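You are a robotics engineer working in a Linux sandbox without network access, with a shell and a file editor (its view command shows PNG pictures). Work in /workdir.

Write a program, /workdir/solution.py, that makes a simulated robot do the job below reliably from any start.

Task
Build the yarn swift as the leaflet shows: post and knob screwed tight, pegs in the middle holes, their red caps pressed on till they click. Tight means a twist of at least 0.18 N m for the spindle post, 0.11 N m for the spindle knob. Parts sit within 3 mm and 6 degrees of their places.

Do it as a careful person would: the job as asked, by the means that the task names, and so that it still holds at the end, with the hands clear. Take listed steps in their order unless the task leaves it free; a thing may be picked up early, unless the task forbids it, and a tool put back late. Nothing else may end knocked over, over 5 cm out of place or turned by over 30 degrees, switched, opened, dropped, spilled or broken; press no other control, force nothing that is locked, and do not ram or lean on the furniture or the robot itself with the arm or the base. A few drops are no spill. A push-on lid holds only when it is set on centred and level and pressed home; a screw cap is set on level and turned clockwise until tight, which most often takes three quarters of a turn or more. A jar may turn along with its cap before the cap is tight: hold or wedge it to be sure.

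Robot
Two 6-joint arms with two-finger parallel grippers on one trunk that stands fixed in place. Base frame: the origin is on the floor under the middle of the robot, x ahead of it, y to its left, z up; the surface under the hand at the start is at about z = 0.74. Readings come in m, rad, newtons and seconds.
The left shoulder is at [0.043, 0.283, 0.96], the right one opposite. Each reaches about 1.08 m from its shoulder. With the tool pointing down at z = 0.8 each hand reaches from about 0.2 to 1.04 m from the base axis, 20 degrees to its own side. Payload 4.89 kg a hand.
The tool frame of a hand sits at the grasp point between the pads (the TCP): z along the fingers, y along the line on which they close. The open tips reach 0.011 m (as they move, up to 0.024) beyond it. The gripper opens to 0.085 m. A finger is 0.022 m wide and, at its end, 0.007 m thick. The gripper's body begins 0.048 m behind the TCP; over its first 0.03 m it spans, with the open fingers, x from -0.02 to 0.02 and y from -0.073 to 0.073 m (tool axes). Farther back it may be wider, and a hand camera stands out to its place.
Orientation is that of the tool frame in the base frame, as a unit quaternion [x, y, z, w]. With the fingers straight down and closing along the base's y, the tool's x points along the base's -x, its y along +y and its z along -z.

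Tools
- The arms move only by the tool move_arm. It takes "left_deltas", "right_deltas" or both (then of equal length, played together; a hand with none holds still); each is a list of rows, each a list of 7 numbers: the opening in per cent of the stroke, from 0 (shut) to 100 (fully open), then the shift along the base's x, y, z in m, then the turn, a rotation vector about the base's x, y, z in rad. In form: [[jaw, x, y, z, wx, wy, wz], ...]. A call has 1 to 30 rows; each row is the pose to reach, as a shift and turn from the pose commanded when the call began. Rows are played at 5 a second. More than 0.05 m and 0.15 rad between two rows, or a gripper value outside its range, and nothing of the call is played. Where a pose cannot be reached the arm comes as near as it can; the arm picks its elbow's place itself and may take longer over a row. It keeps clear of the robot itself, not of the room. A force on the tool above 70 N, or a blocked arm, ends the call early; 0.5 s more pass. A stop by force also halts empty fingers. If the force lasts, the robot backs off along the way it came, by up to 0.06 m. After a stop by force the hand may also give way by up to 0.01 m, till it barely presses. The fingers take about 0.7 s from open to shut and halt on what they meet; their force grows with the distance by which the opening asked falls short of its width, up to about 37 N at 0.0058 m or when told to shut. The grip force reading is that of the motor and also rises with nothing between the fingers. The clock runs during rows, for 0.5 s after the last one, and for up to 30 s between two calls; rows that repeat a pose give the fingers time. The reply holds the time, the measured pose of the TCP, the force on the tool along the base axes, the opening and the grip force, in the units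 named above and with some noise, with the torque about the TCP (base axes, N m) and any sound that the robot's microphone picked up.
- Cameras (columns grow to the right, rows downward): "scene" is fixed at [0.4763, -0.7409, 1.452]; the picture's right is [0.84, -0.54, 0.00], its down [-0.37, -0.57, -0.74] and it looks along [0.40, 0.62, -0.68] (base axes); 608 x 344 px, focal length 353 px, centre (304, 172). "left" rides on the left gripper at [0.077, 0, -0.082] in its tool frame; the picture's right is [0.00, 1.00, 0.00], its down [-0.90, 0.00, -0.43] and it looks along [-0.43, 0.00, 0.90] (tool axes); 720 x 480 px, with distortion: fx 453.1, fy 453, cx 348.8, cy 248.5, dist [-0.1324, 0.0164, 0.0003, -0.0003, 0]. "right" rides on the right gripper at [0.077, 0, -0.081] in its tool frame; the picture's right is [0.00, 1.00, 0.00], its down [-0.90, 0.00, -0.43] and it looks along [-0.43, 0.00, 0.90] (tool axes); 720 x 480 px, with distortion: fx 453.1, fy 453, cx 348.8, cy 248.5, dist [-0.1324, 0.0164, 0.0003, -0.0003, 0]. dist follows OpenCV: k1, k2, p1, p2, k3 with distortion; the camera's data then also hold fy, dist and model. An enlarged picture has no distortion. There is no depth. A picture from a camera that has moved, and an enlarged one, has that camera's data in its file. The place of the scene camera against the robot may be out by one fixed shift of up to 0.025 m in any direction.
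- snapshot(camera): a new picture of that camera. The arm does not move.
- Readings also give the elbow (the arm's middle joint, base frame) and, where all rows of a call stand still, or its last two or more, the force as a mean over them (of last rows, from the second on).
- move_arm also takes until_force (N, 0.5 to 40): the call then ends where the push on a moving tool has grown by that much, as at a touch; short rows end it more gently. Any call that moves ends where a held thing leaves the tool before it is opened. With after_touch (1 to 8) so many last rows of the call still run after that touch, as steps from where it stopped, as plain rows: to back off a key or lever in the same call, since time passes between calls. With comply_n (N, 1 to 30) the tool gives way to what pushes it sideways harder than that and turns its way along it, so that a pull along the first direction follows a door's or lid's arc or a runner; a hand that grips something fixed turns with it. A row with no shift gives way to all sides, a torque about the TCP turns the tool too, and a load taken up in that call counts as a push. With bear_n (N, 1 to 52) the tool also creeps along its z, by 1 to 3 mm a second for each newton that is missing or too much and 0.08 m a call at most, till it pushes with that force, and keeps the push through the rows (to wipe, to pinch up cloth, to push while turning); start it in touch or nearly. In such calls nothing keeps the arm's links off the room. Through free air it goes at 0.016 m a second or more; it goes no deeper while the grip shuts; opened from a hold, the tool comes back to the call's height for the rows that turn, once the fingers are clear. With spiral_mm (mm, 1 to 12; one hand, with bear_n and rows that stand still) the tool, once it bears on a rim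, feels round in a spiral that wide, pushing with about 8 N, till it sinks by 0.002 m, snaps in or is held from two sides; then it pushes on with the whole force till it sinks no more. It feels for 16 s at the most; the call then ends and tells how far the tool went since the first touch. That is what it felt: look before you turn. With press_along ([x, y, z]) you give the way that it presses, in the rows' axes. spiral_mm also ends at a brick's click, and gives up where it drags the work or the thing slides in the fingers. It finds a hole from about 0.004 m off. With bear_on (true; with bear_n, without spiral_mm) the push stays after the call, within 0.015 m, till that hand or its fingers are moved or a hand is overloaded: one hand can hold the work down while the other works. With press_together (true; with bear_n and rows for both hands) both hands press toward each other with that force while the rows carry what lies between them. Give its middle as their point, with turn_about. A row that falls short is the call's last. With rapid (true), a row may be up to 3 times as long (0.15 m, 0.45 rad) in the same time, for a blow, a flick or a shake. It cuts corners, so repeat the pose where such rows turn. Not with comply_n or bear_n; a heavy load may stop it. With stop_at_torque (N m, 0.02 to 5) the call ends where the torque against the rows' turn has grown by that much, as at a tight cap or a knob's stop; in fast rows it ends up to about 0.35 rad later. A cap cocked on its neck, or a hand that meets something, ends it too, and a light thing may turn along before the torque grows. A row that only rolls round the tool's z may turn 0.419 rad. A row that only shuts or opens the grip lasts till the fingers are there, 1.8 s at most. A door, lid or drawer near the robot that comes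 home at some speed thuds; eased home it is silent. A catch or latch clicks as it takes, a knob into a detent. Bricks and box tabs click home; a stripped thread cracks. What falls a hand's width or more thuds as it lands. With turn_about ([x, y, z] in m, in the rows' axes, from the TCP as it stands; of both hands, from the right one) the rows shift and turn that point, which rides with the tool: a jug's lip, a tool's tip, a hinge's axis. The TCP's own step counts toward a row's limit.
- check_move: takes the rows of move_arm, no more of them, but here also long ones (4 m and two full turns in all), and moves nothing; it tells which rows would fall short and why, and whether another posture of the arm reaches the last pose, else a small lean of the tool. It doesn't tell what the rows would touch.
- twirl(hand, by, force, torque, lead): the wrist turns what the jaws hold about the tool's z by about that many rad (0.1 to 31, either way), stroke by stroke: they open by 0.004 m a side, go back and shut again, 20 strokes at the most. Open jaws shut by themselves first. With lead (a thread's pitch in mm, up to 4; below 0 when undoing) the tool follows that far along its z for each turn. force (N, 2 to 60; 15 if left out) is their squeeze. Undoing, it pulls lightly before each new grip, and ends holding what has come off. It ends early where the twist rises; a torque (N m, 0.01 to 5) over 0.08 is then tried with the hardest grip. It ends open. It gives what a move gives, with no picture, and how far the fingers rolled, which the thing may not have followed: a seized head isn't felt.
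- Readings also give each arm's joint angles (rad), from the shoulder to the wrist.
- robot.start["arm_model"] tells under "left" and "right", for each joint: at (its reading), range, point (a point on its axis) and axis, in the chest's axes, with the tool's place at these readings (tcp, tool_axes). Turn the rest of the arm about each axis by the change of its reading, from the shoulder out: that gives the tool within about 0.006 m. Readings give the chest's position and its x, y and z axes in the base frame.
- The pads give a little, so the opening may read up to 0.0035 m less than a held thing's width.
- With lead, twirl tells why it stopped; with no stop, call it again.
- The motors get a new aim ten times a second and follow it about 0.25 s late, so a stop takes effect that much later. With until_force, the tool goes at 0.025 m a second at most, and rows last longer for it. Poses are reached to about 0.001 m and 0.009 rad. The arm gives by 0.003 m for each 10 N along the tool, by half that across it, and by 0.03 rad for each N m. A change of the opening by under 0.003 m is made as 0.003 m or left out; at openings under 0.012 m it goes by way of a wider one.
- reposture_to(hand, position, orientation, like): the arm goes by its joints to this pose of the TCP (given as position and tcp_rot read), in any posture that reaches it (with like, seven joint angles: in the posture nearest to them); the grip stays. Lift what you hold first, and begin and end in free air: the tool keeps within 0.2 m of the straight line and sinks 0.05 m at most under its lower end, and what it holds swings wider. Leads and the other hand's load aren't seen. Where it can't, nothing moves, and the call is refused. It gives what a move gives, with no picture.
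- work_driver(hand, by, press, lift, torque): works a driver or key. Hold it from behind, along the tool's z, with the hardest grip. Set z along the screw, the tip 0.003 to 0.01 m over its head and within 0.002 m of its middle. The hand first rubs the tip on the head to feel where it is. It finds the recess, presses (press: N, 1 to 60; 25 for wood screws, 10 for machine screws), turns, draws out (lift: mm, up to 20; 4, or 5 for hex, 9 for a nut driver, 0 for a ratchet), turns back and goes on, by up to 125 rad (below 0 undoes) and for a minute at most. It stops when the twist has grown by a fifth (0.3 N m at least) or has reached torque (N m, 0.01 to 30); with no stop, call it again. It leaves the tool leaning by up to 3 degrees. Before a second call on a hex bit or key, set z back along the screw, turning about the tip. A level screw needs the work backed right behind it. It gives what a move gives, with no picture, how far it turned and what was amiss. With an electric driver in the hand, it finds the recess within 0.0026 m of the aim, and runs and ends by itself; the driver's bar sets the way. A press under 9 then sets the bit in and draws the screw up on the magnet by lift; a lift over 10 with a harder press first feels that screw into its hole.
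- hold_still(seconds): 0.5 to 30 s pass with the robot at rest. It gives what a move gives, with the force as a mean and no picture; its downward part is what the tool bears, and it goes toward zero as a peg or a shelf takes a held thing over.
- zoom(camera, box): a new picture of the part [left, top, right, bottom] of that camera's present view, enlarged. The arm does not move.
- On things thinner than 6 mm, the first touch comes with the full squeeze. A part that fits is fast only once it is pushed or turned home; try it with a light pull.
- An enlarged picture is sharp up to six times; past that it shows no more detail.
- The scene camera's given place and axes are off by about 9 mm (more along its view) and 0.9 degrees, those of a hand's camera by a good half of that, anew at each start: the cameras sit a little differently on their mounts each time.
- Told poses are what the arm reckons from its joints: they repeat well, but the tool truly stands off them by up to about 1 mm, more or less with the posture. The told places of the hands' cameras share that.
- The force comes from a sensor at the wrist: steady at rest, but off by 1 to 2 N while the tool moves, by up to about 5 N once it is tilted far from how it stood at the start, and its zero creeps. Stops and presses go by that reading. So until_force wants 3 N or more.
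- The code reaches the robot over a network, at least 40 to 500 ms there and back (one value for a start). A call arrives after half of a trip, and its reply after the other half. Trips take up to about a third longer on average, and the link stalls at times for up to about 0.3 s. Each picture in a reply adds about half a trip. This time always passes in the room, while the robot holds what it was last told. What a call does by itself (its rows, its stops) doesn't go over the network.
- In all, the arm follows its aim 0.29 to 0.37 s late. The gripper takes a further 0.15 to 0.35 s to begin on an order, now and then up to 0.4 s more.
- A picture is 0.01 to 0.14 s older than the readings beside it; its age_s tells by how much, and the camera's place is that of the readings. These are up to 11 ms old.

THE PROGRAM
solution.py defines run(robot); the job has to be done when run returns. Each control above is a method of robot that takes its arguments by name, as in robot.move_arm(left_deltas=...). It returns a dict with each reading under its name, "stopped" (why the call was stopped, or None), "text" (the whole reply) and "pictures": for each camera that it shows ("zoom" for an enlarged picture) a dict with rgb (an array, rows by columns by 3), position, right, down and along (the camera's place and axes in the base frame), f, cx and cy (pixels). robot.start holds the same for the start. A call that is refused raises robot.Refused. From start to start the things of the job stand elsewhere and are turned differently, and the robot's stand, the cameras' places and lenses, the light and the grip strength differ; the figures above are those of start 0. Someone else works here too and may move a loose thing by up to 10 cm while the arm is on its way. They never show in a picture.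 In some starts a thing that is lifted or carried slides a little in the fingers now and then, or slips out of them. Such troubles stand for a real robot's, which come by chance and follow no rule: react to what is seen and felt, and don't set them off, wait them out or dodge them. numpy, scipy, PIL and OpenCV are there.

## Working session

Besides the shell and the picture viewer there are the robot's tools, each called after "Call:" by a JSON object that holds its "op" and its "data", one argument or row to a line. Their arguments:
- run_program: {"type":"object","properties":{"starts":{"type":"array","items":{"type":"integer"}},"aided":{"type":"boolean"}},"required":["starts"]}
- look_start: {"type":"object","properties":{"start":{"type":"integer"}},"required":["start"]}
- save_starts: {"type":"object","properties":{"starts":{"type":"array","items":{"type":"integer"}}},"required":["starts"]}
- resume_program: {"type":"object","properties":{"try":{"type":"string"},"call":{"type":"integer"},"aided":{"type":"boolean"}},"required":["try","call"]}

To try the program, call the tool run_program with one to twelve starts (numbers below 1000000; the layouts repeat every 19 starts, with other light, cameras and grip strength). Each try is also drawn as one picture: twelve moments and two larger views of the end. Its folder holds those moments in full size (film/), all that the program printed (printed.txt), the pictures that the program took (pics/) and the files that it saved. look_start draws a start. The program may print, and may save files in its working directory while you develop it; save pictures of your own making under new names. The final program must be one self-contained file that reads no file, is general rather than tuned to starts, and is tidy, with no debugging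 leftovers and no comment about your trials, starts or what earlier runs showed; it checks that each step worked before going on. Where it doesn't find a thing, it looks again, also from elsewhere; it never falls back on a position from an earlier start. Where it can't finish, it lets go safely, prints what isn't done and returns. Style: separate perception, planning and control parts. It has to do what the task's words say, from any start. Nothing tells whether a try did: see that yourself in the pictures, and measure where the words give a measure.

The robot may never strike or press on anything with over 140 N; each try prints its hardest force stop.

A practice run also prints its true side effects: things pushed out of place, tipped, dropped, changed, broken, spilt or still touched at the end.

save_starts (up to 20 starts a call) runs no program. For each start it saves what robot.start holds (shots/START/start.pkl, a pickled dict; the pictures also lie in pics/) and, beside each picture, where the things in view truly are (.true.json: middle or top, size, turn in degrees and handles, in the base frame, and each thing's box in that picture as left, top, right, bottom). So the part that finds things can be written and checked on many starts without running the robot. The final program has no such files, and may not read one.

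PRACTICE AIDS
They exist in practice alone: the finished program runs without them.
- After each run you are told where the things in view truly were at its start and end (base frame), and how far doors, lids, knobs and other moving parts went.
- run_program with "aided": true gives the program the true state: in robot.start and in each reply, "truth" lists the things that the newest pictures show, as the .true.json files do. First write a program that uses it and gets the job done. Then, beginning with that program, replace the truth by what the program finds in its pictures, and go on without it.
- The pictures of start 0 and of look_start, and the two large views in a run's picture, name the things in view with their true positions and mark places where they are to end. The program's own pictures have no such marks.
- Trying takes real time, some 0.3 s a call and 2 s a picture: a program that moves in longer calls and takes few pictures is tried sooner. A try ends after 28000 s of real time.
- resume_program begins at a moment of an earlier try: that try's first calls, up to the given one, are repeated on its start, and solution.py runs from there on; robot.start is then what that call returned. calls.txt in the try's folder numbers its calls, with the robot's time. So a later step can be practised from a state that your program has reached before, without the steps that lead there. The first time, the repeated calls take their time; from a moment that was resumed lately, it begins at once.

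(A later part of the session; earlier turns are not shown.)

```bash
cd /workdir && wc -l src/* exp/*.py && cat build.sh res.sh && cat exp/note.py exp/go.py
```

```text
  267 src/a_model.py
  460 src/b_perception.py
  385 src/c_planning.py
  192 src/d_control.py
  406 src/e_job.py
   12 exp/e1.py
   23 exp/e10.py
    7 exp/e11.py
   20 exp/e2.py
   15 exp/e3.py
   19 exp/e4.py
    7 exp/e5.py
    4 exp/e6.py
   22 exp/e7.py
   10 exp/e8.py
    8 exp/e9.py
   10 exp/go.py
   47 exp/lib0.py
   38 exp/note.py
 1952 total
#!/bin/bash
# build.sh [extra file]: concatenates src into solution.py; with an extra file, appends it (experiments)
cd /workdir; cat src/[a-e]_*.py $@ > solution.py; python3 -c "import ast;ast.parse(open('/workdir/solution.py').read())"
#!/bin/bash
# res.sh runfolder call exp.py : builds a solution that resumes from a saved state
cd /workdir; echo "BLOB='$(base64 -w0 runs/$1/state_$2.z)'" > /tmp/blob.py; ./build.sh exp/note.py /tmp/blob.py ${3:-exp/go.py}

import pickle, base64, traceback, time, zlib
np.set_printoptions(suppress=True,precision=2,linewidth=200)
class Spy:
    calls=0; t=0
    def __init__(self,robot): self._r=robot; self.start=robot.start; self.Refused=robot.Refused
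    def __getattr__(self,name):
        f=getattr(self._r,name)
        def g(**k):
            r=f(**k); Spy.calls+=1; Spy.t=r.get('time_s',Spy.t)
            snd={k:v for k,v in r.items() if not k.startswith(('left','right','chest','text','truth','pictures','time','stopped')) and v}
            if snd: note('  EXTRA',snd)
            return r
        return g
def note(*a):
    with open('log.txt','a') as f: print(Spy.calls,*[round(float(x),3) if isinstance(x,(float,np.floating)) else x for x in a],file=f)
def save_state(w):
    st=dict(calls=Spy.calls,parts=[(p.frame,p.state) for p in w.parts],seats=[None if s.part is None else w.parts.index(s.part) for s in w.seats],
      leaf=None if w.leaflet is None else (w.leaflet.frame,w.leaflet.half),
      plain={k:v for k,v in vars(w).items() if isinstance(v,(np.ndarray,float,int,bool,str,type(None)))},
      hands={s:dict(mount=h.mount,aim=h.aim,opening=h.opening,aim_readings=h.aim_readings,first_tool=h.first_tool,
         first_picture={k:(v if k!='rgb' else np.zeros_like(v)) for k,v in h.first_picture.items()},
         load=None if h.load is None else w.parts.index(h.load),grasp=None if h.grasp is None else dict(vars(h.grasp))) for s,h in w.hands.items()})
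    open(f'state_{Spy.calls}.z','wb').write(zlib.compress(pickle.dumps(st))); note('STATE')
def load_state(robot,blob):
    st=pickle.loads(zlib.decompress(base64.b64decode(blob))); robot.start.setdefault('pictures',{})
    for s in st['hands']: robot.start['pictures'][s]=st['hands'][s]['first_picture']
    w=Builder(robot); Spy.calls=st['calls']; vars(w).update(st['plain'])
    for p,(f,s) in zip(w.parts,st['parts']): p.frame,p.state=f,s
    for s,i in zip(w.seats,st['seats']): s.part=None if i is None else w.parts[i]
    w.leaflet=None if st['leaf'] is None else Solid(*st['leaf'])
    for s,d in st['hands'].items():
        h=w.hands[s]; vars(h).update(d); h.load=None if d['load'] is None else w.parts[d['load']]; h.grasp=None if d['grasp'] is None else Grasp(**d['grasp'])
    return w
def begin(robot):
    robot=Spy(robot)
    if 'BLOB' in globals(): return load_state(robot,BLOB)
    w=Builder(robot); w.first_look(); save_state(w); return w
def run(robot):
    w=begin(robot); n=0
    while True:
        try:
            if not w.advance(): break
            save_state(w)
        except Trouble as e:
            note('TROUBLE',e); save_state(w); print(e); n+=1
            if n>1 or any(h.load for h in w.hands.values()): break
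            w.survey(); save_state(w)
```

```bash
cd /workdir && cat src/a_model.py
```

```text
"""Build a yarn swift with two arms.

The file has five parts: the model of the parts and of the gripper, perception, planning,
control, and the job itself.  Lengths are in metres, angles in radians, forces in newtons.
A pose is a 4 x 4 matrix; a part's origin is the middle of its underside, with z up.
"""
import functools
import itertools
from dataclasses import dataclass, field, replace

import cv2
import numpy as np
from scipy.optimize import least_squares
from scipy.spatial.transform import Rotation

# ======================================================================================
# Model
# ======================================================================================

MM = 0.001
UP = np.array([0.0, 0.0, 1.0])
TABLE_Z = 0.74


class Trouble(Exception):
    """A step did not go as planned."""


def turn(axis, angle):
    return Rotation.from_rotvec(np.asarray(axis, float) * angle).as_matrix()


def pose(position=(0, 0, 0), rotation=np.eye(3)):
    matrix = np.eye(4)
    matrix[:3, :3], matrix[:3, 3] = rotation, position
    return matrix


def upright(x, y, z=TABLE_Z, yaw=0.0):
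    return pose((x, y, z), turn(UP, yaw))


def shifted(frame, offset):
    return pose(frame[:3, 3] + offset, frame[:3, :3])


def inverse(frame):
    return pose(-frame[:3, 3] @ frame[:3, :3], frame[:3, :3].T)


def to_world(frame, points):
    return np.asarray(points) @ frame[:3, :3].T + frame[:3, 3]


def to_local(frame, points):
    return (np.asarray(points) - frame[:3, 3]) @ frame[:3, :3]


def yaw_of(frame):
    return np.arctan2(frame[1, 0], frame[0, 0])


def heading(angle):
    return np.array([np.cos(angle), np.sin(angle), 0.0])


def wrap(angle, period=2 * np.pi):
    return (angle + period / 2) % period - period / 2


def flat_distance(a, b):
    return float(np.linalg.norm(a[:2, 3] - b[:2, 3]))


@dataclass
class Solid:
    """A box, or a cylinder about its own z, given by its middle and its half sizes."""
    frame: np.ndarray
    half: np.ndarray
    round: bool = False

    def placed(self, frame):
        return Solid(frame @ self.frame, self.half, self.round)

    def distance(self, points):
        local = np.abs(to_local(self.frame, points))
        if self.round:
            local = np.stack([np.hypot(local[..., 0], local[..., 1]), local[..., 2]], -1)
        out = local - (self.half[1:] if self.round else self.half)
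        return np.linalg.norm(np.maximum(out, 0), axis=-1) + np.minimum(out.max(-1), 0)

    def hides(self, eye, points, margin):
        """Tell for each point whether the solid, grown by margin, lies between it and the eye."""
        start = to_local(self.frame, eye)
        ray = to_local(self.frame, points) - start + 1e-12
        half = self.half + margin
        a, b = (-half - start) / ray, (half - start) / ray
        near, far = np.minimum(a, b), np.maximum(a, b)
        if self.round:
            square = (ray[..., :2] ** 2).sum(-1)
            middle = -(ray[..., :2] @ start[:2]) / square
            spread = np.sqrt(np.maximum(middle ** 2 - (start[:2] @ start[:2] - half[0] ** 2) / square, 0))
            near[..., :2], far[..., :2] = (middle - spread)[..., None], (middle + spread)[..., None]
        return np.maximum(near.max(-1), 0) < np.minimum(far.min(-1), 1)

    def spheres(self):
        """Spheres that fill the solid and points on its edges, as rows of x, y, z and radius."""
        radius = self.half.min()
        counts = np.ceil(2 * (self.half - radius) / max(radius, 8 * MM)).astype(int) + 1
        centres = np.array(list(itertools.product(*map(np.linspace, radius - self.half, self.half - radius, counts))))
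        if self.round:
            centres = centres[np.hypot(*centres[:, :2].T) <= self.half[0] - radius + MM]
            edges = np.array([heading(angle) * self.half[0] + UP * end * self.half[2]
                              for angle in np.arange(10) * np.pi / 5 for end in (-1, 1)])
        else:
            counts = np.ceil(2 * self.half / 0.014).astype(int) + 1
            edges = np.array(list(itertools.product(*map(np.linspace, -self.half, self.half, counts))))
            edges = edges[np.isclose(abs(edges), self.half).sum(1) >= 2]
        radii = np.concatenate([np.full(len(centres), radius), np.zeros(len(edges))])
        return np.column_stack([to_world(self.frame, np.vstack([centres, edges])), radii])


def box(low, high):
    low, high = np.array(low, float), np.array(high, float)
    return Solid(pose((low + high) / 2), np.abs(high - low) / 2)


def cylinder(radius, bottom, top):
    return Solid(pose((0, 0, (bottom + top) / 2)), np.array([radius, radius, (top - bottom) / 2]), True)


@dataclass
class Shape:
    """What a part fills, and the edges by which it shows in a picture."""
    solids: list
    lines: list = field(default_factory=list)       # straight edges: pairs of points
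    rims: list = field(default_factory=list)        # level circles: x, z, radius
    profiles: list = field(default_factory=list)    # turned surfaces: radius and z, from below


def prism_lines(outline, width):
    corners = [[np.array([x, side * width / 2, z]) for x, z in outline] for side in (-1, 1)]
    lines = [(ring[i - 1], ring[i]) for ring in corners for i in range(len(ring))]
    return lines + list(zip(*corners))


def block_shape(length, width, height):
    outline = [(-length / 2, 0), (length / 2, 0), (length / 2, height), (-length / 2, height)]
    return Shape([box((-length / 2, -width / 2, 0), (length / 2, width / 2, height))], prism_lines(outline, width))


def bar_shape(size, notch_up, rims):
    length, width, height, notch = size
    end, gap, side = length / 2, notch / 2, width / 2
    back, face = (0, height) if notch_up else (height, 0)
    outline = [(-end, back), (end, back), (end, face), (gap, face), (gap, height / 2),
               (-gap, height / 2), (-gap, face), (-end, face)]
    solids = [box((-end, -side, 0), (-gap, side, height)), box((gap, -side, 0), (end, side, height)),
              box((-end, -side, back), (end, side, height / 2))]
    return Shape(solids, prism_lines(outline, width), rims)


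def turned_shape(profiles, cylinders, rims=()):
    """All arguments are in millimetres."""
    return Shape([cylinder(*np.multiply(c, MM)) for c in cylinders],
                 rims=[(0, z * MM, radius * MM) for radius, z in rims],
                 profiles=[np.array(profile) * MM for profile in profiles])


def joined(turned, other):
    return Shape(turned.solids + other.solids, other.lines, other.rims, turned.profiles)


BASE_SIZE = BASE_LENGTH, BASE_WIDTH, BASE_HEIGHT, BASE_NOTCH = 0.260, 0.040, 0.022, 0.0412
ARM_SIZE = ARM_LENGTH, ARM_WIDTH, ARM_HEIGHT, ARM_NOTCH = 0.400, 0.032, 0.018, 0.0328
BARS = {"lower base": BASE_SIZE, "upper base": BASE_SIZE, "lower arm": ARM_SIZE, "upper arm": ARM_SIZE}
PEG_HOLES = (0.10, 0.14, 0.18)
RACK_SIZE, RACK_PITCH = (0.180, 0.034, 0.020), 0.050
HOLDER_SEAT = 0.015

ARM_HOLES = [(side * x, ARM_HEIGHT, 5 * MM) for side in (-1, 1) for x in PEG_HOLES]
STUD = turned_shape([[(3, 11), (3, 31), (2, 32)]], [(3, 11, 32)])
SHAPES = {
    "lower base": joined(STUD, bar_shape(BASE_SIZE, True, [])),
    "upper base": bar_shape(BASE_SIZE, False, [(0, BASE_HEIGHT, 3.5 * MM)]),
    "lower arm": bar_shape(ARM_SIZE, True, ARM_HOLES + [(0, ARM_HEIGHT / 2, 4.4 * MM)]),
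    "upper arm": bar_shape(ARM_SIZE, False, ARM_HOLES + [(0, ARM_HEIGHT, 4.4 * MM)]),
    "post": turned_shape([[(14, 0), (14, 39.3), (13.3, 40)], [(4, 40), (4, 75.5)], [(3, 75.5), (3, 84.2), (2.2, 85)]],
                         [(14, 0, 40), (4, 40, 75.5), (3, 75.5, 85)]),
    "washer": turned_shape([[(13.5, 0), (14, 0.5), (14, 2.5), (13.5, 3)]], [(14, 0, 3)], [(5.0, 3)]),
    "spacer": turned_shape([[(17.5, 0), (18, 0.5), (18, 9.5), (17.5, 10)]], [(18, 0, 10)], [(4.4, 10)]),
    "knob": turned_shape([[(9, 0), (9, 8)], [(14.3, 8), (15, 10), (15, 20.3), (13, 24)]], [(9, 0, 8), (15, 8, 24)]),
    "peg": turned_shape([[(4.7, -12), (4.7, 0)], [(7.5, 0), (7.5, 75)], [(3.5, 75), (3.5, 82), (2.5, 83)]],
                        [(4.7, -12, 0), (7.5, 0, 75), (3.5, 75, 83)]),
    "cap": turned_shape([[(8.9, 0), (11.4, 4), (11.9, 8), (11.8, 12), (10.3, 16), (6.7, 19), (3.3, 20.8), (0.1, 21.5)]],
                        [(12, 0, 21.5)]),
    "rack": block_shape(*RACK_SIZE),
    "holder": block_shape(0.10, 0.034, 0.006),
}


@dataclass(eq=False)
class Seat:
    """Where a part belongs in the swift."""
    kind: str
    place: np.ndarray       # in the frame of the base, or of the arms for what turns with them
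    entry: float            # how far above that place the part first meets the swift
    turns: bool = False
    part: "Part" = None


HOLE_PLACES = [PEG_HOLES[1] * heading(i * np.pi / 2) for i in range(4)]


def leaflet_steps():
    """The steps of the leaflet in their order; a step is a list of seats for one kind of part."""
    def on_axis(kind, z, entry, yaw=0.0, turns=False):
        return [Seat(kind, upright(0, 0, z * MM, yaw), entry * MM, turns)]

    def on_arms(kind, z, entry):
        return [Seat(kind, pose(hole + UP * z * MM), entry * MM, True) for hole in HOLE_PLACES]

    return [on_axis("lower base", 0, 0), on_axis("upper base", 0, 22, np.pi / 2), on_axis("post", 22, 10),
            on_axis("washer", 62, 45), on_axis("spacer", 65, 42),
            on_axis("lower arm", 75, 32, 0, True), on_axis("upper arm", 75, 23, np.pi / 2, True),
            on_axis("washer", 93, 14), on_axis("knob", 97.5, 9.5), on_arms("peg", 93, 12), on_arms("cap", 168, 8)]


@dataclass(eq=False)
class Part:
    """One thing on the table; its state is 'loose', 'held', 'built', 'fixed' or 'lost'."""
    kind: str
    frame: np.ndarray = None
    state: str = "lost"

    def solids(self):
        return [solid.placed(self.frame) for solid in SHAPES[self.kind].solids]


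JAW_STROKE = 0.085
FINGER_HALF_WIDTH = 0.011


def finger_reach(opening):
    """How far the finger tips stand out beyond the tool point."""
    return float(np.interp(opening, [0, 0.015, 0.029, 0.047, 0.066, 0.085],
                           [0.0242, 0.0243, 0.0237, 0.0215, 0.0175, 0.011]))


def finger_solids(opening):
    """The fingers and their linkage in the tool frame."""
    tip, inner = finger_reach(opening), opening / 2
    knuckle = np.interp(opening, [0.0, 0.047, 0.085], [0.064, 0.068, 0.075])
    solids = []
    for side in (-1, 1):
        solids += [box((-0.011, side * inner, tip - 0.038), (0.011, side * (inner + 0.008), tip)),
                   box((-0.011, side * inner, tip - 0.038), (0.011, side * (inner + 0.015), tip - 0.006)),
                   box((-0.018, side * inner, tip - 0.070), (0.018, side * (inner + 0.032), tip - 0.040)),
                   box((-0.015, side * 0.02, -0.092), (0.015, side * knuckle, -0.052))]
    return solids


HAND_BODY = [box((-0.018, -0.035, -0.10), (0.018, 0.035, -0.048)),      # palm
             cylinder(0.039, -0.18, -0.098),
             box((0.063, -0.016, -0.116), (0.099, 0.016, -0.082)),      # camera
             box((0.035, -0.008, -0.126), (0.070, 0.008, -0.104)),      # its bracket
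             box((-0.057, -0.019, -0.121), (-0.030, 0.019, -0.082))]    # plug housing
```

```bash
cd /workdir && cat src/c_planning.py
```

```text
# ======================================================================================
# Planning
# ======================================================================================

TOOL_DOWN = np.diag([-1.0, 1.0, -1.0])


def tool_rotation(yaw, tilt=0.0):
    """Fingers down with the camera on the side opposite to yaw, then tilted to point toward yaw."""
    return turn(UP, yaw) @ turn((0, 1, 0), -tilt) @ TOOL_DOWN


class Arm:
    """Kinematics of one arm in its elbow-up posture.

    A posture is: heading, shoulder, elbow, the wrist's pitch and side lean, and the tool's roll.
    """
    UPPER, FOREARM, OFFSET, WRIST, TOOL = 0.425, 0.392, 0.1333, 0.0997, 0.242
    LOW = np.array([-2.0, -0.9, 0.30, -0.9, -1.15, -2.98])
    HIGH = np.array([2.0, 1.6, 2.65, 1.4, 1.15, 2.98])

    def __init__(self, side):
        self.side = side
        self.sign = 1 if side == "left" else -1
        self.shoulder = np.array([0.06, 0.42 * self.sign, 0.96])

    def bearing(self, point):
        """The heading of the arm's plane when its wrist is over a point."""
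        x, y = point[:2] - self.shoulder[:2]
        return np.arctan2(y, x) + self.sign * np.arcsin(self.OFFSET / max(np.hypot(x, y), self.OFFSET))

    def posture(self, tool, slack=0.0):
        """The posture that puts the tool at a pose, or None; slack widens the joints' limits."""
        wrist = tool[:3, 3] - self.TOOL * tool[:3, 2]
        bearing = self.bearing(wrist)
        outward, across = heading(bearing), heading(bearing + np.pi / 2)
        pitch = np.arctan2(tool[:3, 2] @ outward, -tool[2, 2])
        link = outward * np.cos(pitch) + UP * np.sin(pitch)
        reach = wrist - self.WRIST * link - self.shoulder
        far, high = reach @ outward, reach[2]
        cosine = (far ** 2 + high ** 2 - self.UPPER ** 2 - self.FOREARM ** 2) / (2 * self.UPPER * self.FOREARM)
        if abs(cosine) > 1:
            return None
        elbow = np.arccos(cosine)
        shoulder = np.arctan2(far, high) - np.arctan2(self.FOREARM * np.sin(elbow), self.UPPER + self.FOREARM * cosine)
        lean = np.arcsin(np.clip(tool[:3, 2] @ across, -1, 1))
        roll = np.arctan2(link @ tool[:3, 1], -link @ tool[:3, 0])
        posture = np.array([bearing, shoulder, elbow, pitch, lean, roll])
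        return posture if ((posture > self.LOW - slack) & (posture < self.HIGH + slack)).all() else None

    def skeleton(self, posture):
        """The tool's pose, and the links as (one end, other end, radius)."""
        bearing, shoulder, elbow, pitch, lean, roll = posture
        outward, inward = heading(bearing), -self.sign * heading(bearing + np.pi / 2)
        knee = self.shoulder + self.UPPER * (outward * np.sin(shoulder) + UP * np.cos(shoulder))
        joint = knee + self.FOREARM * (outward * np.sin(shoulder + elbow) + UP * np.cos(shoulder + elbow))
        link = outward * np.cos(pitch) + UP * np.sin(pitch)
        wrist = joint + self.OFFSET * inward + self.WRIST * link
        rotation = tool_rotation(bearing, pitch) @ turn((1, 0, 0), -lean) @ turn(UP, roll)
        links = [(self.shoulder + 0.137 * inward, knee + 0.137 * inward, 0.075), (knee, joint, 0.060),
                 (joint - 0.02 * inward, joint + self.OFFSET * inward, 0.055),
                 (wrist - (self.WRIST + 0.02) * link, wrist, 0.052),
                 (wrist - 0.025 * rotation[:, 2], wrist + 0.07 * rotation[:, 2], 0.048)]
        return pose(wrist + self.TOOL * rotation[:, 2], rotation), links

    def tool(self, posture):
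        return self.skeleton(posture)[0]

    def spheres(self, posture, carried):
        """Spheres for the links and for what the tool carries, in the base frame."""
        tool, links = self.skeleton(posture)
        rows = [np.column_stack([to_world(tool, carried[:, :3]), carried[:, 3]])]
        for start, end, radius in links:
            centres = np.linspace(start, end, int(np.linalg.norm(end - start) / 0.04) + 2)
            rows.append(np.column_stack([centres, np.full(len(centres), radius)]))
        return np.vstack(rows)

    def sweep(self, start, end, step, angle):
        """Postures on the way from one to another, in steps that the tool keeps within."""
        a, middle, b = (self.tool(p) for p in (start, (start + end) / 2, end))
        length = np.linalg.norm(middle[:3, 3] - a[:3, 3]) + np.linalg.norm(b[:3, 3] - middle[:3, 3])
        change = end - start
        swing = max(np.linalg.norm([*change[3:5], change[5] - change[0]]), abs(change[5]), abs(change[0]))
        count = int(max(length / step, swing / angle)) + 1
        return np.linspace(start, end, count + 1)[1:]


@functools.lru_cache(maxsize=None)
def hand_spheres(opening):
    return np.vstack([solid.spheres() for solid in finger_solids(opening) + HAND_BODY])


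@functools.lru_cache(maxsize=None)
def part_spheres(kind):
    return np.vstack([solid.spheres() for solid in SHAPES[kind].solids])


def placed_spheres(kind, frame):
    spheres = part_spheres(kind)
    return np.column_stack([to_world(frame, spheres[:, :3]), spheres[:, 3]])


def clearance(spheres, solids, enough=0.03):
    """The least gap between spheres and solids, counted up to 'enough'."""
    least = enough
    low, high = (spheres[:, :3] - spheres[:, 3:]).min(0), (spheres[:, :3] + spheres[:, 3:]).max(0)
    for solid in solids:
        extent = abs(solid.frame[:3, :3]) @ solid.half + least
        if ((solid.frame[:3, 3] + extent > low) & (solid.frame[:3, 3] - extent < high)).all():
            least = min(least, (solid.distance(spheres[:, :3]) - spheres[:, 3]).min())
    return least


class Room:
    """What an arm has to keep clear of."""

    def __init__(self, solids, table_edge):
        self.solids, self.table_edge = list(solids), table_edge

    def gap(self, arm, posture, carried):
        """The least gap to things; the table counts with a bonus, as its height is known well."""
        spheres = arm.spheres(posture, carried)
        over = spheres[spheres[:, 0] + spheres[:, 3] > self.table_edge]
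        above = (over[:, 2] - over[:, 3]).min(initial=np.inf) - TABLE_Z
        return clearance(spheres, self.solids) if above > 0.5 * MM else -1.0

    def gap_along(self, arm, tools, carried):
        """The least gap over some tool poses; below zero where one is out of reach."""
        postures = [arm.posture(tool) for tool in tools]
        if any(posture is None for posture in postures) or np.ptp(postures, axis=0).max() > 1.5:
            return -1.0
        least = np.inf
        for posture in postures:
            least = min(least, self.gap(arm, posture, carried))
            if least < 0:
                break
        return least

    def route(self, arm, start, end, carried):
        """Postures to pass through from start to end, as low as things allow, or None."""
        ends = [self.gap(arm, posture, carried) for posture in (start, end)]
        need = min(0.012, min(ends) - MM)
        hub = arm.posture(pose((0.62, 0.25 * arm.sign, 1.08), TOOL_DOWN))
        for via_hub, height in itertools.product((False, True), (0, 0.84, 0.89, 0.94, 1.0, 1.06, 1.13)):
            rise, fall = raised(arm, start, height), raised(arm, end, height)
            if rise is None or fall is None:
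                continue
            stops = rise + ([np.append(hub[:5], (start[5] + end[5]) / 2)] if via_hub else []) + fall[::-1]
            if all(self.gap(arm, posture, carried) > need
                   for a, b in zip(stops, stops[1:]) for posture in arm.sweep(a, b, 0.015, 0.07)):
                return stops
        return None


def raised(arm, posture, height):
    """Postures that lift the tool to a height, drawing it in where the reach asks for that."""
    stops, tool = [posture], arm.tool(posture)
    while tool[2, 3] < height - MM:
        tool = shifted(tool, UP * min(0.06, height - tool[2, 3]))
        for _ in range(12):
            if arm.posture(tool, 0.03) is not None:
                break
            tool = shifted(tool, -0.01 * heading(posture[0]))
        else:
            return None
        stops.append(arm.posture(tool, 0.03))
    return stops


def arm_as_solids(arm, posture, opening):
    tool, links = arm.skeleton(posture)
    solids = [solid.placed(tool) for solid in finger_solids(opening) + HAND_BODY]
    for start, end, radius in links:
        length = np.linalg.norm(end - start)
        rotation = Rotation.align_vectors([end - start], [UP])[0].as_matrix()
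        solids.append(cylinder(radius, -radius, length + radius).placed(pose(start, rotation)))
    return solids


# --------------------------------------------------------------------------------------
# Grasps and transfers
# --------------------------------------------------------------------------------------

@dataclass
class Grasp:
    tool: np.ndarray        # the tool's pose in the part's frame
    width: float
    opening: float          # of the jaws while they come down
    cost: float


# Width between the pads, height of the grip's middle, and lowest height of the finger tips.
GRIPS = {"lower base": (BASE_WIDTH, 0.012, 0.003), "upper base": (BASE_WIDTH, 0.012, 0.003),
         "lower arm": (ARM_WIDTH, 0.010, 0.002), "upper arm": (ARM_WIDTH, 0.010, 0.002),
         "post": (0.028, 0.033, 0.024), "washer": (0.028, 0.0015, -0.0015), "spacer": (0.036, 0.006, 0.0015),
         "knob": (0.030, 0.016, 0.008), "peg": (0.015, 0.048, 0.036), "cap": (0.024, 0.010, 0.003)}
HOVER = 0.055


def pinch(point, yaw, tilt, width, lowest):
    """The tool pose whose pads close on a point while their corners stay above a height."""
    rotation = tool_rotation(yaw, tilt)
    toward_corner = np.clip(0.012 * tilt, -6 * MM, 6 * MM)
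    spare = point[2] - lowest - (FINGER_HALF_WIDTH - abs(toward_corner)) * abs(np.sin(tilt))
    depth = min(spare / np.cos(tilt), 0.014)
    return pose(point - rotation @ (toward_corner, 0, finger_reach(width) - depth), rotation)


def fits_hand(kind, grasp):
    solids = [solid.placed(inverse(grasp.tool)) for solid in SHAPES[kind].solids]
    return clearance(hand_spheres(round(grasp.width + 0.009, 3)), solids) > 3 * MM


@functools.lru_cache(maxsize=None)
def upright_grasps(kind, tilts, offsets=(0.0,)):
    """Ways to take a part that stands as it should; offsets put a bar's middle toward the camera."""
    width, height, lowest = GRIPS[kind]
    grasps = []
    for tilt, offset, play in itertools.product(tilts, offsets, (0.016, 0.009)):
        cost = 2 * abs(tilt) + 12 * abs(offset) + (0.4 if offset < 0 else 0) + (0.3 if play < 0.012 else 0)
        grasp = Grasp(pinch(np.array([offset, 0, height]), 0, tilt, width, lowest), width, width + play, cost)
        if fits_hand(kind, grasp):
            grasps += [Grasp(frame @ grasp.tool, width, width + play, cost) for frame in twins(kind, np.eye(4))]
    return grasps


def lying_grasps(part, tilts):
    """Ways to take a turned part that lies on its side; a tilt above zero comes from its top end."""
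    width, height, _ = GRIPS[part.kind]
    height = {"post": 0.024, "peg": 0.05}.get(part.kind, height)
    point = to_world(part.frame, (0, 0, height))
    toward_foot = np.arctan2(-part.frame[1, 2], -part.frame[0, 2])
    grasps = []
    for tilt, flip in itertools.product(tilts, (1, -1)):
        tool = pinch(point, toward_foot + (0 if flip > 0 else np.pi), flip * tilt, width, TABLE_Z + 2 * MM)
        grasps.append(Grasp(inverse(part.frame) @ tool, width, width + 0.02, 0.0))
    return [grasp for grasp in grasps if fits_hand(part.kind, grasp)]


def twins(kind, frame, count=24):
    """Poses in which a part looks the same as in the given one."""
    count = 2 if kind in BARS else count
    return [frame @ upright(0, 0, 0, yaw) for yaw in np.arange(count) * 2 * np.pi / count]


def posture_cost(arm, tool):
    """How awkward a pose is for an arm, or None where it is out of reach."""
    posture = arm.posture(tool)
    if posture is None:
        return None
    return 0.15 * abs(posture[5]) + 0.3 * abs(posture[4]) + 1.5 * max(0, 0.75 - posture[2]) + max(0, abs(posture[5]) - 2.6)


def hover_over(arm, tool, height):
    """The pose from which the tool comes down, drawn in a little where the reach asks for that."""
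    hover = shifted(tool, UP * height)
    for _ in range(3):
        if arm.posture(hover) is None:
            hover = shifted(hover, -4 * MM * heading(arm.bearing(tool[:3, 3])))
    return hover


def descent(arm, tool, height):
    hover = hover_over(arm, tool, height)
    return [shifted(tool, (hover[:3, 3] - tool[:3, 3]) * share) for share in np.linspace(0, 1, int(height / 0.02) + 2)]


@dataclass
class Transfer:
    arm: Arm
    grasp: Grasp
    goal: np.ndarray
    cost: float


LEAST_GAP = 2.5 * MM


def gap_cost(gap):
    return 60 * max(0.0, 0.015 - gap)


def pick_cost(arm, room, frame, grasp):
    gap = room.gap_along(arm, descent(arm, frame @ grasp.tool, HOVER), hand_spheres(round(grasp.opening, 3)))
    return gap_cost(gap) if gap > LEAST_GAP else None


def place_cost(arm, room, goal, grasp, rise):
    gap = room.gap_along(arm, descent(arm, goal @ grasp.tool, rise), hand_spheres(round(grasp.width + 0.009, 3)))
    return gap_cost(gap) if gap > LEAST_GAP else None


def plan_transfer(arms, room, frame, grasps, goals=None, rise=HOVER, goal_room=None):
    """The best arm, grasp and goal to move a part with, or None.

    goals are pairs of a pose and a cost; without them only the pick is planned.
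    """
    options = []
    for arm, grasp in itertools.product(arms, grasps):
        cost = posture_cost(arm, frame @ grasp.tool)
        if cost is not None:
            options.append((cost + grasp.cost, arm, grasp))
    best = None
    for cost, arm, grasp in sorted(options, key=lambda option: option[0]):
        if best is not None and cost >= best.cost - 0.25:
            break
        picking = pick_cost(arm, room, frame, grasp)
        if picking is None:
            continue
        if goals is None:
            ending = (None, 0.0)
        else:
            ending = plan_place(arm, goal_room or room, grasp, goals, rise)
        if ending is not None and (best is None or cost + picking + ending[1] < best.cost):
            best = Transfer(arm, grasp, ending[0], cost + picking + ending[1])
    return best


def plan_place(arm, room, grasp, goals, rise):
    """The best of the goals for a part in this grasp, with its cost, or None."""
    costs = [(posture_cost(arm, goal @ grasp.tool), extra, goal) for goal, extra in goals]
    best = None
    for cost, goal in sorted(((c + extra, goal) for c, extra, goal in costs if c is not None), key=lambda o: o[0])[:16]:
        if best is not None and cost >= best[1] - 0.1:
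            break
        placing = place_cost(arm, room, goal, grasp, rise)
        if placing is not None and (best is None or cost + placing < best[1]):
            best = (goal, cost + placing)
    return best


# --------------------------------------------------------------------------------------
# Where to build, and where to put things by
# --------------------------------------------------------------------------------------

def seat_spheres(seats, site):
    return np.vstack([placed_spheres(seat.kind, site @ seat.place) for seat in seats])


def seat_solids(seats, site):
    return [solid for seat in seats for solid in Part(seat.kind, site @ seat.place).solids()]


def stretch(arm, point):
    """How far a point lies beyond the arm's easy reach with the fingers down."""
    return max(0.0, np.linalg.norm(point[:2] - arm.shoulder[:2]) - 0.86)


def choose_site(arms, seats, fixed, loose, table_edge):
    """The pose of the swift: in easy reach, clear of what is fixed, with few parts in the way."""
    bars = [seat for seat in seats if seat.kind in BARS]
    peg_arm = min(arms, key=lambda arm: np.linalg.norm(arm.shoulder - fixed[-1].frame[:3, 3]))
    best = (np.inf, None)
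    for x, y, yaw in itertools.product(np.arange(0.11, 0.2, 0.015) + table_edge, np.arange(-0.12, 0.11, 0.02),
                                       np.radians([30, 45, 60, 120, 135, 150])):
        site = upright(x, y, yaw=yaw)
        base = seat_spheres(bars[:2], site)
        cost = 12 * sum(stretch(arm, site[:3, 3]) for arm in arms)
        cost += 12 * max(stretch(peg_arm, hole) for hole in to_world(site, HOLE_PLACES))
        if cost < best[0] and base[:, 0].min() > table_edge + 0.01:
            cost += 40 * (0.07 - clearance(seat_spheres(bars, site), fixed, 0.07))
            cost += 0.25 * sum(clearance(base, part.solids()) < 0.025 for part in loose)
            best = min(best, (cost, site), key=lambda option: option[0])
    return best[1]


def free_spots(kind, poses_at, origin, arms, solids, table_edge, count=10):
    """Good places to put a part by, with their costs; poses_at gives its poses for an x and y."""
    spots = []
    for x, y in itertools.product(np.arange(table_edge + 0.04, 0.96, 0.03), np.arange(-0.66, 0.7, 0.03)):
        reach = min(stretch(arm, np.array([x, y])) for arm in arms)
        if reach < 0.02:
            spots += [(2 * np.hypot(x - origin[0], y - origin[1]) + 30 * reach, frame) for frame in poses_at(x, y)]
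    best = []
    for cost, frame in sorted(spots, key=lambda spot: spot[0]):
        if len(best) >= count and cost > best[count - 1][1]:
            break
        spheres = placed_spheres(kind, frame)
        if spheres[:, 0].min() > table_edge + 0.015:
            gap = clearance(spheres, solids, 0.06)
            if gap > 0.02:
                best = sorted(best + [(frame, cost + 25 * (0.06 - gap))], key=lambda spot: spot[1])
    return best[:count]
```

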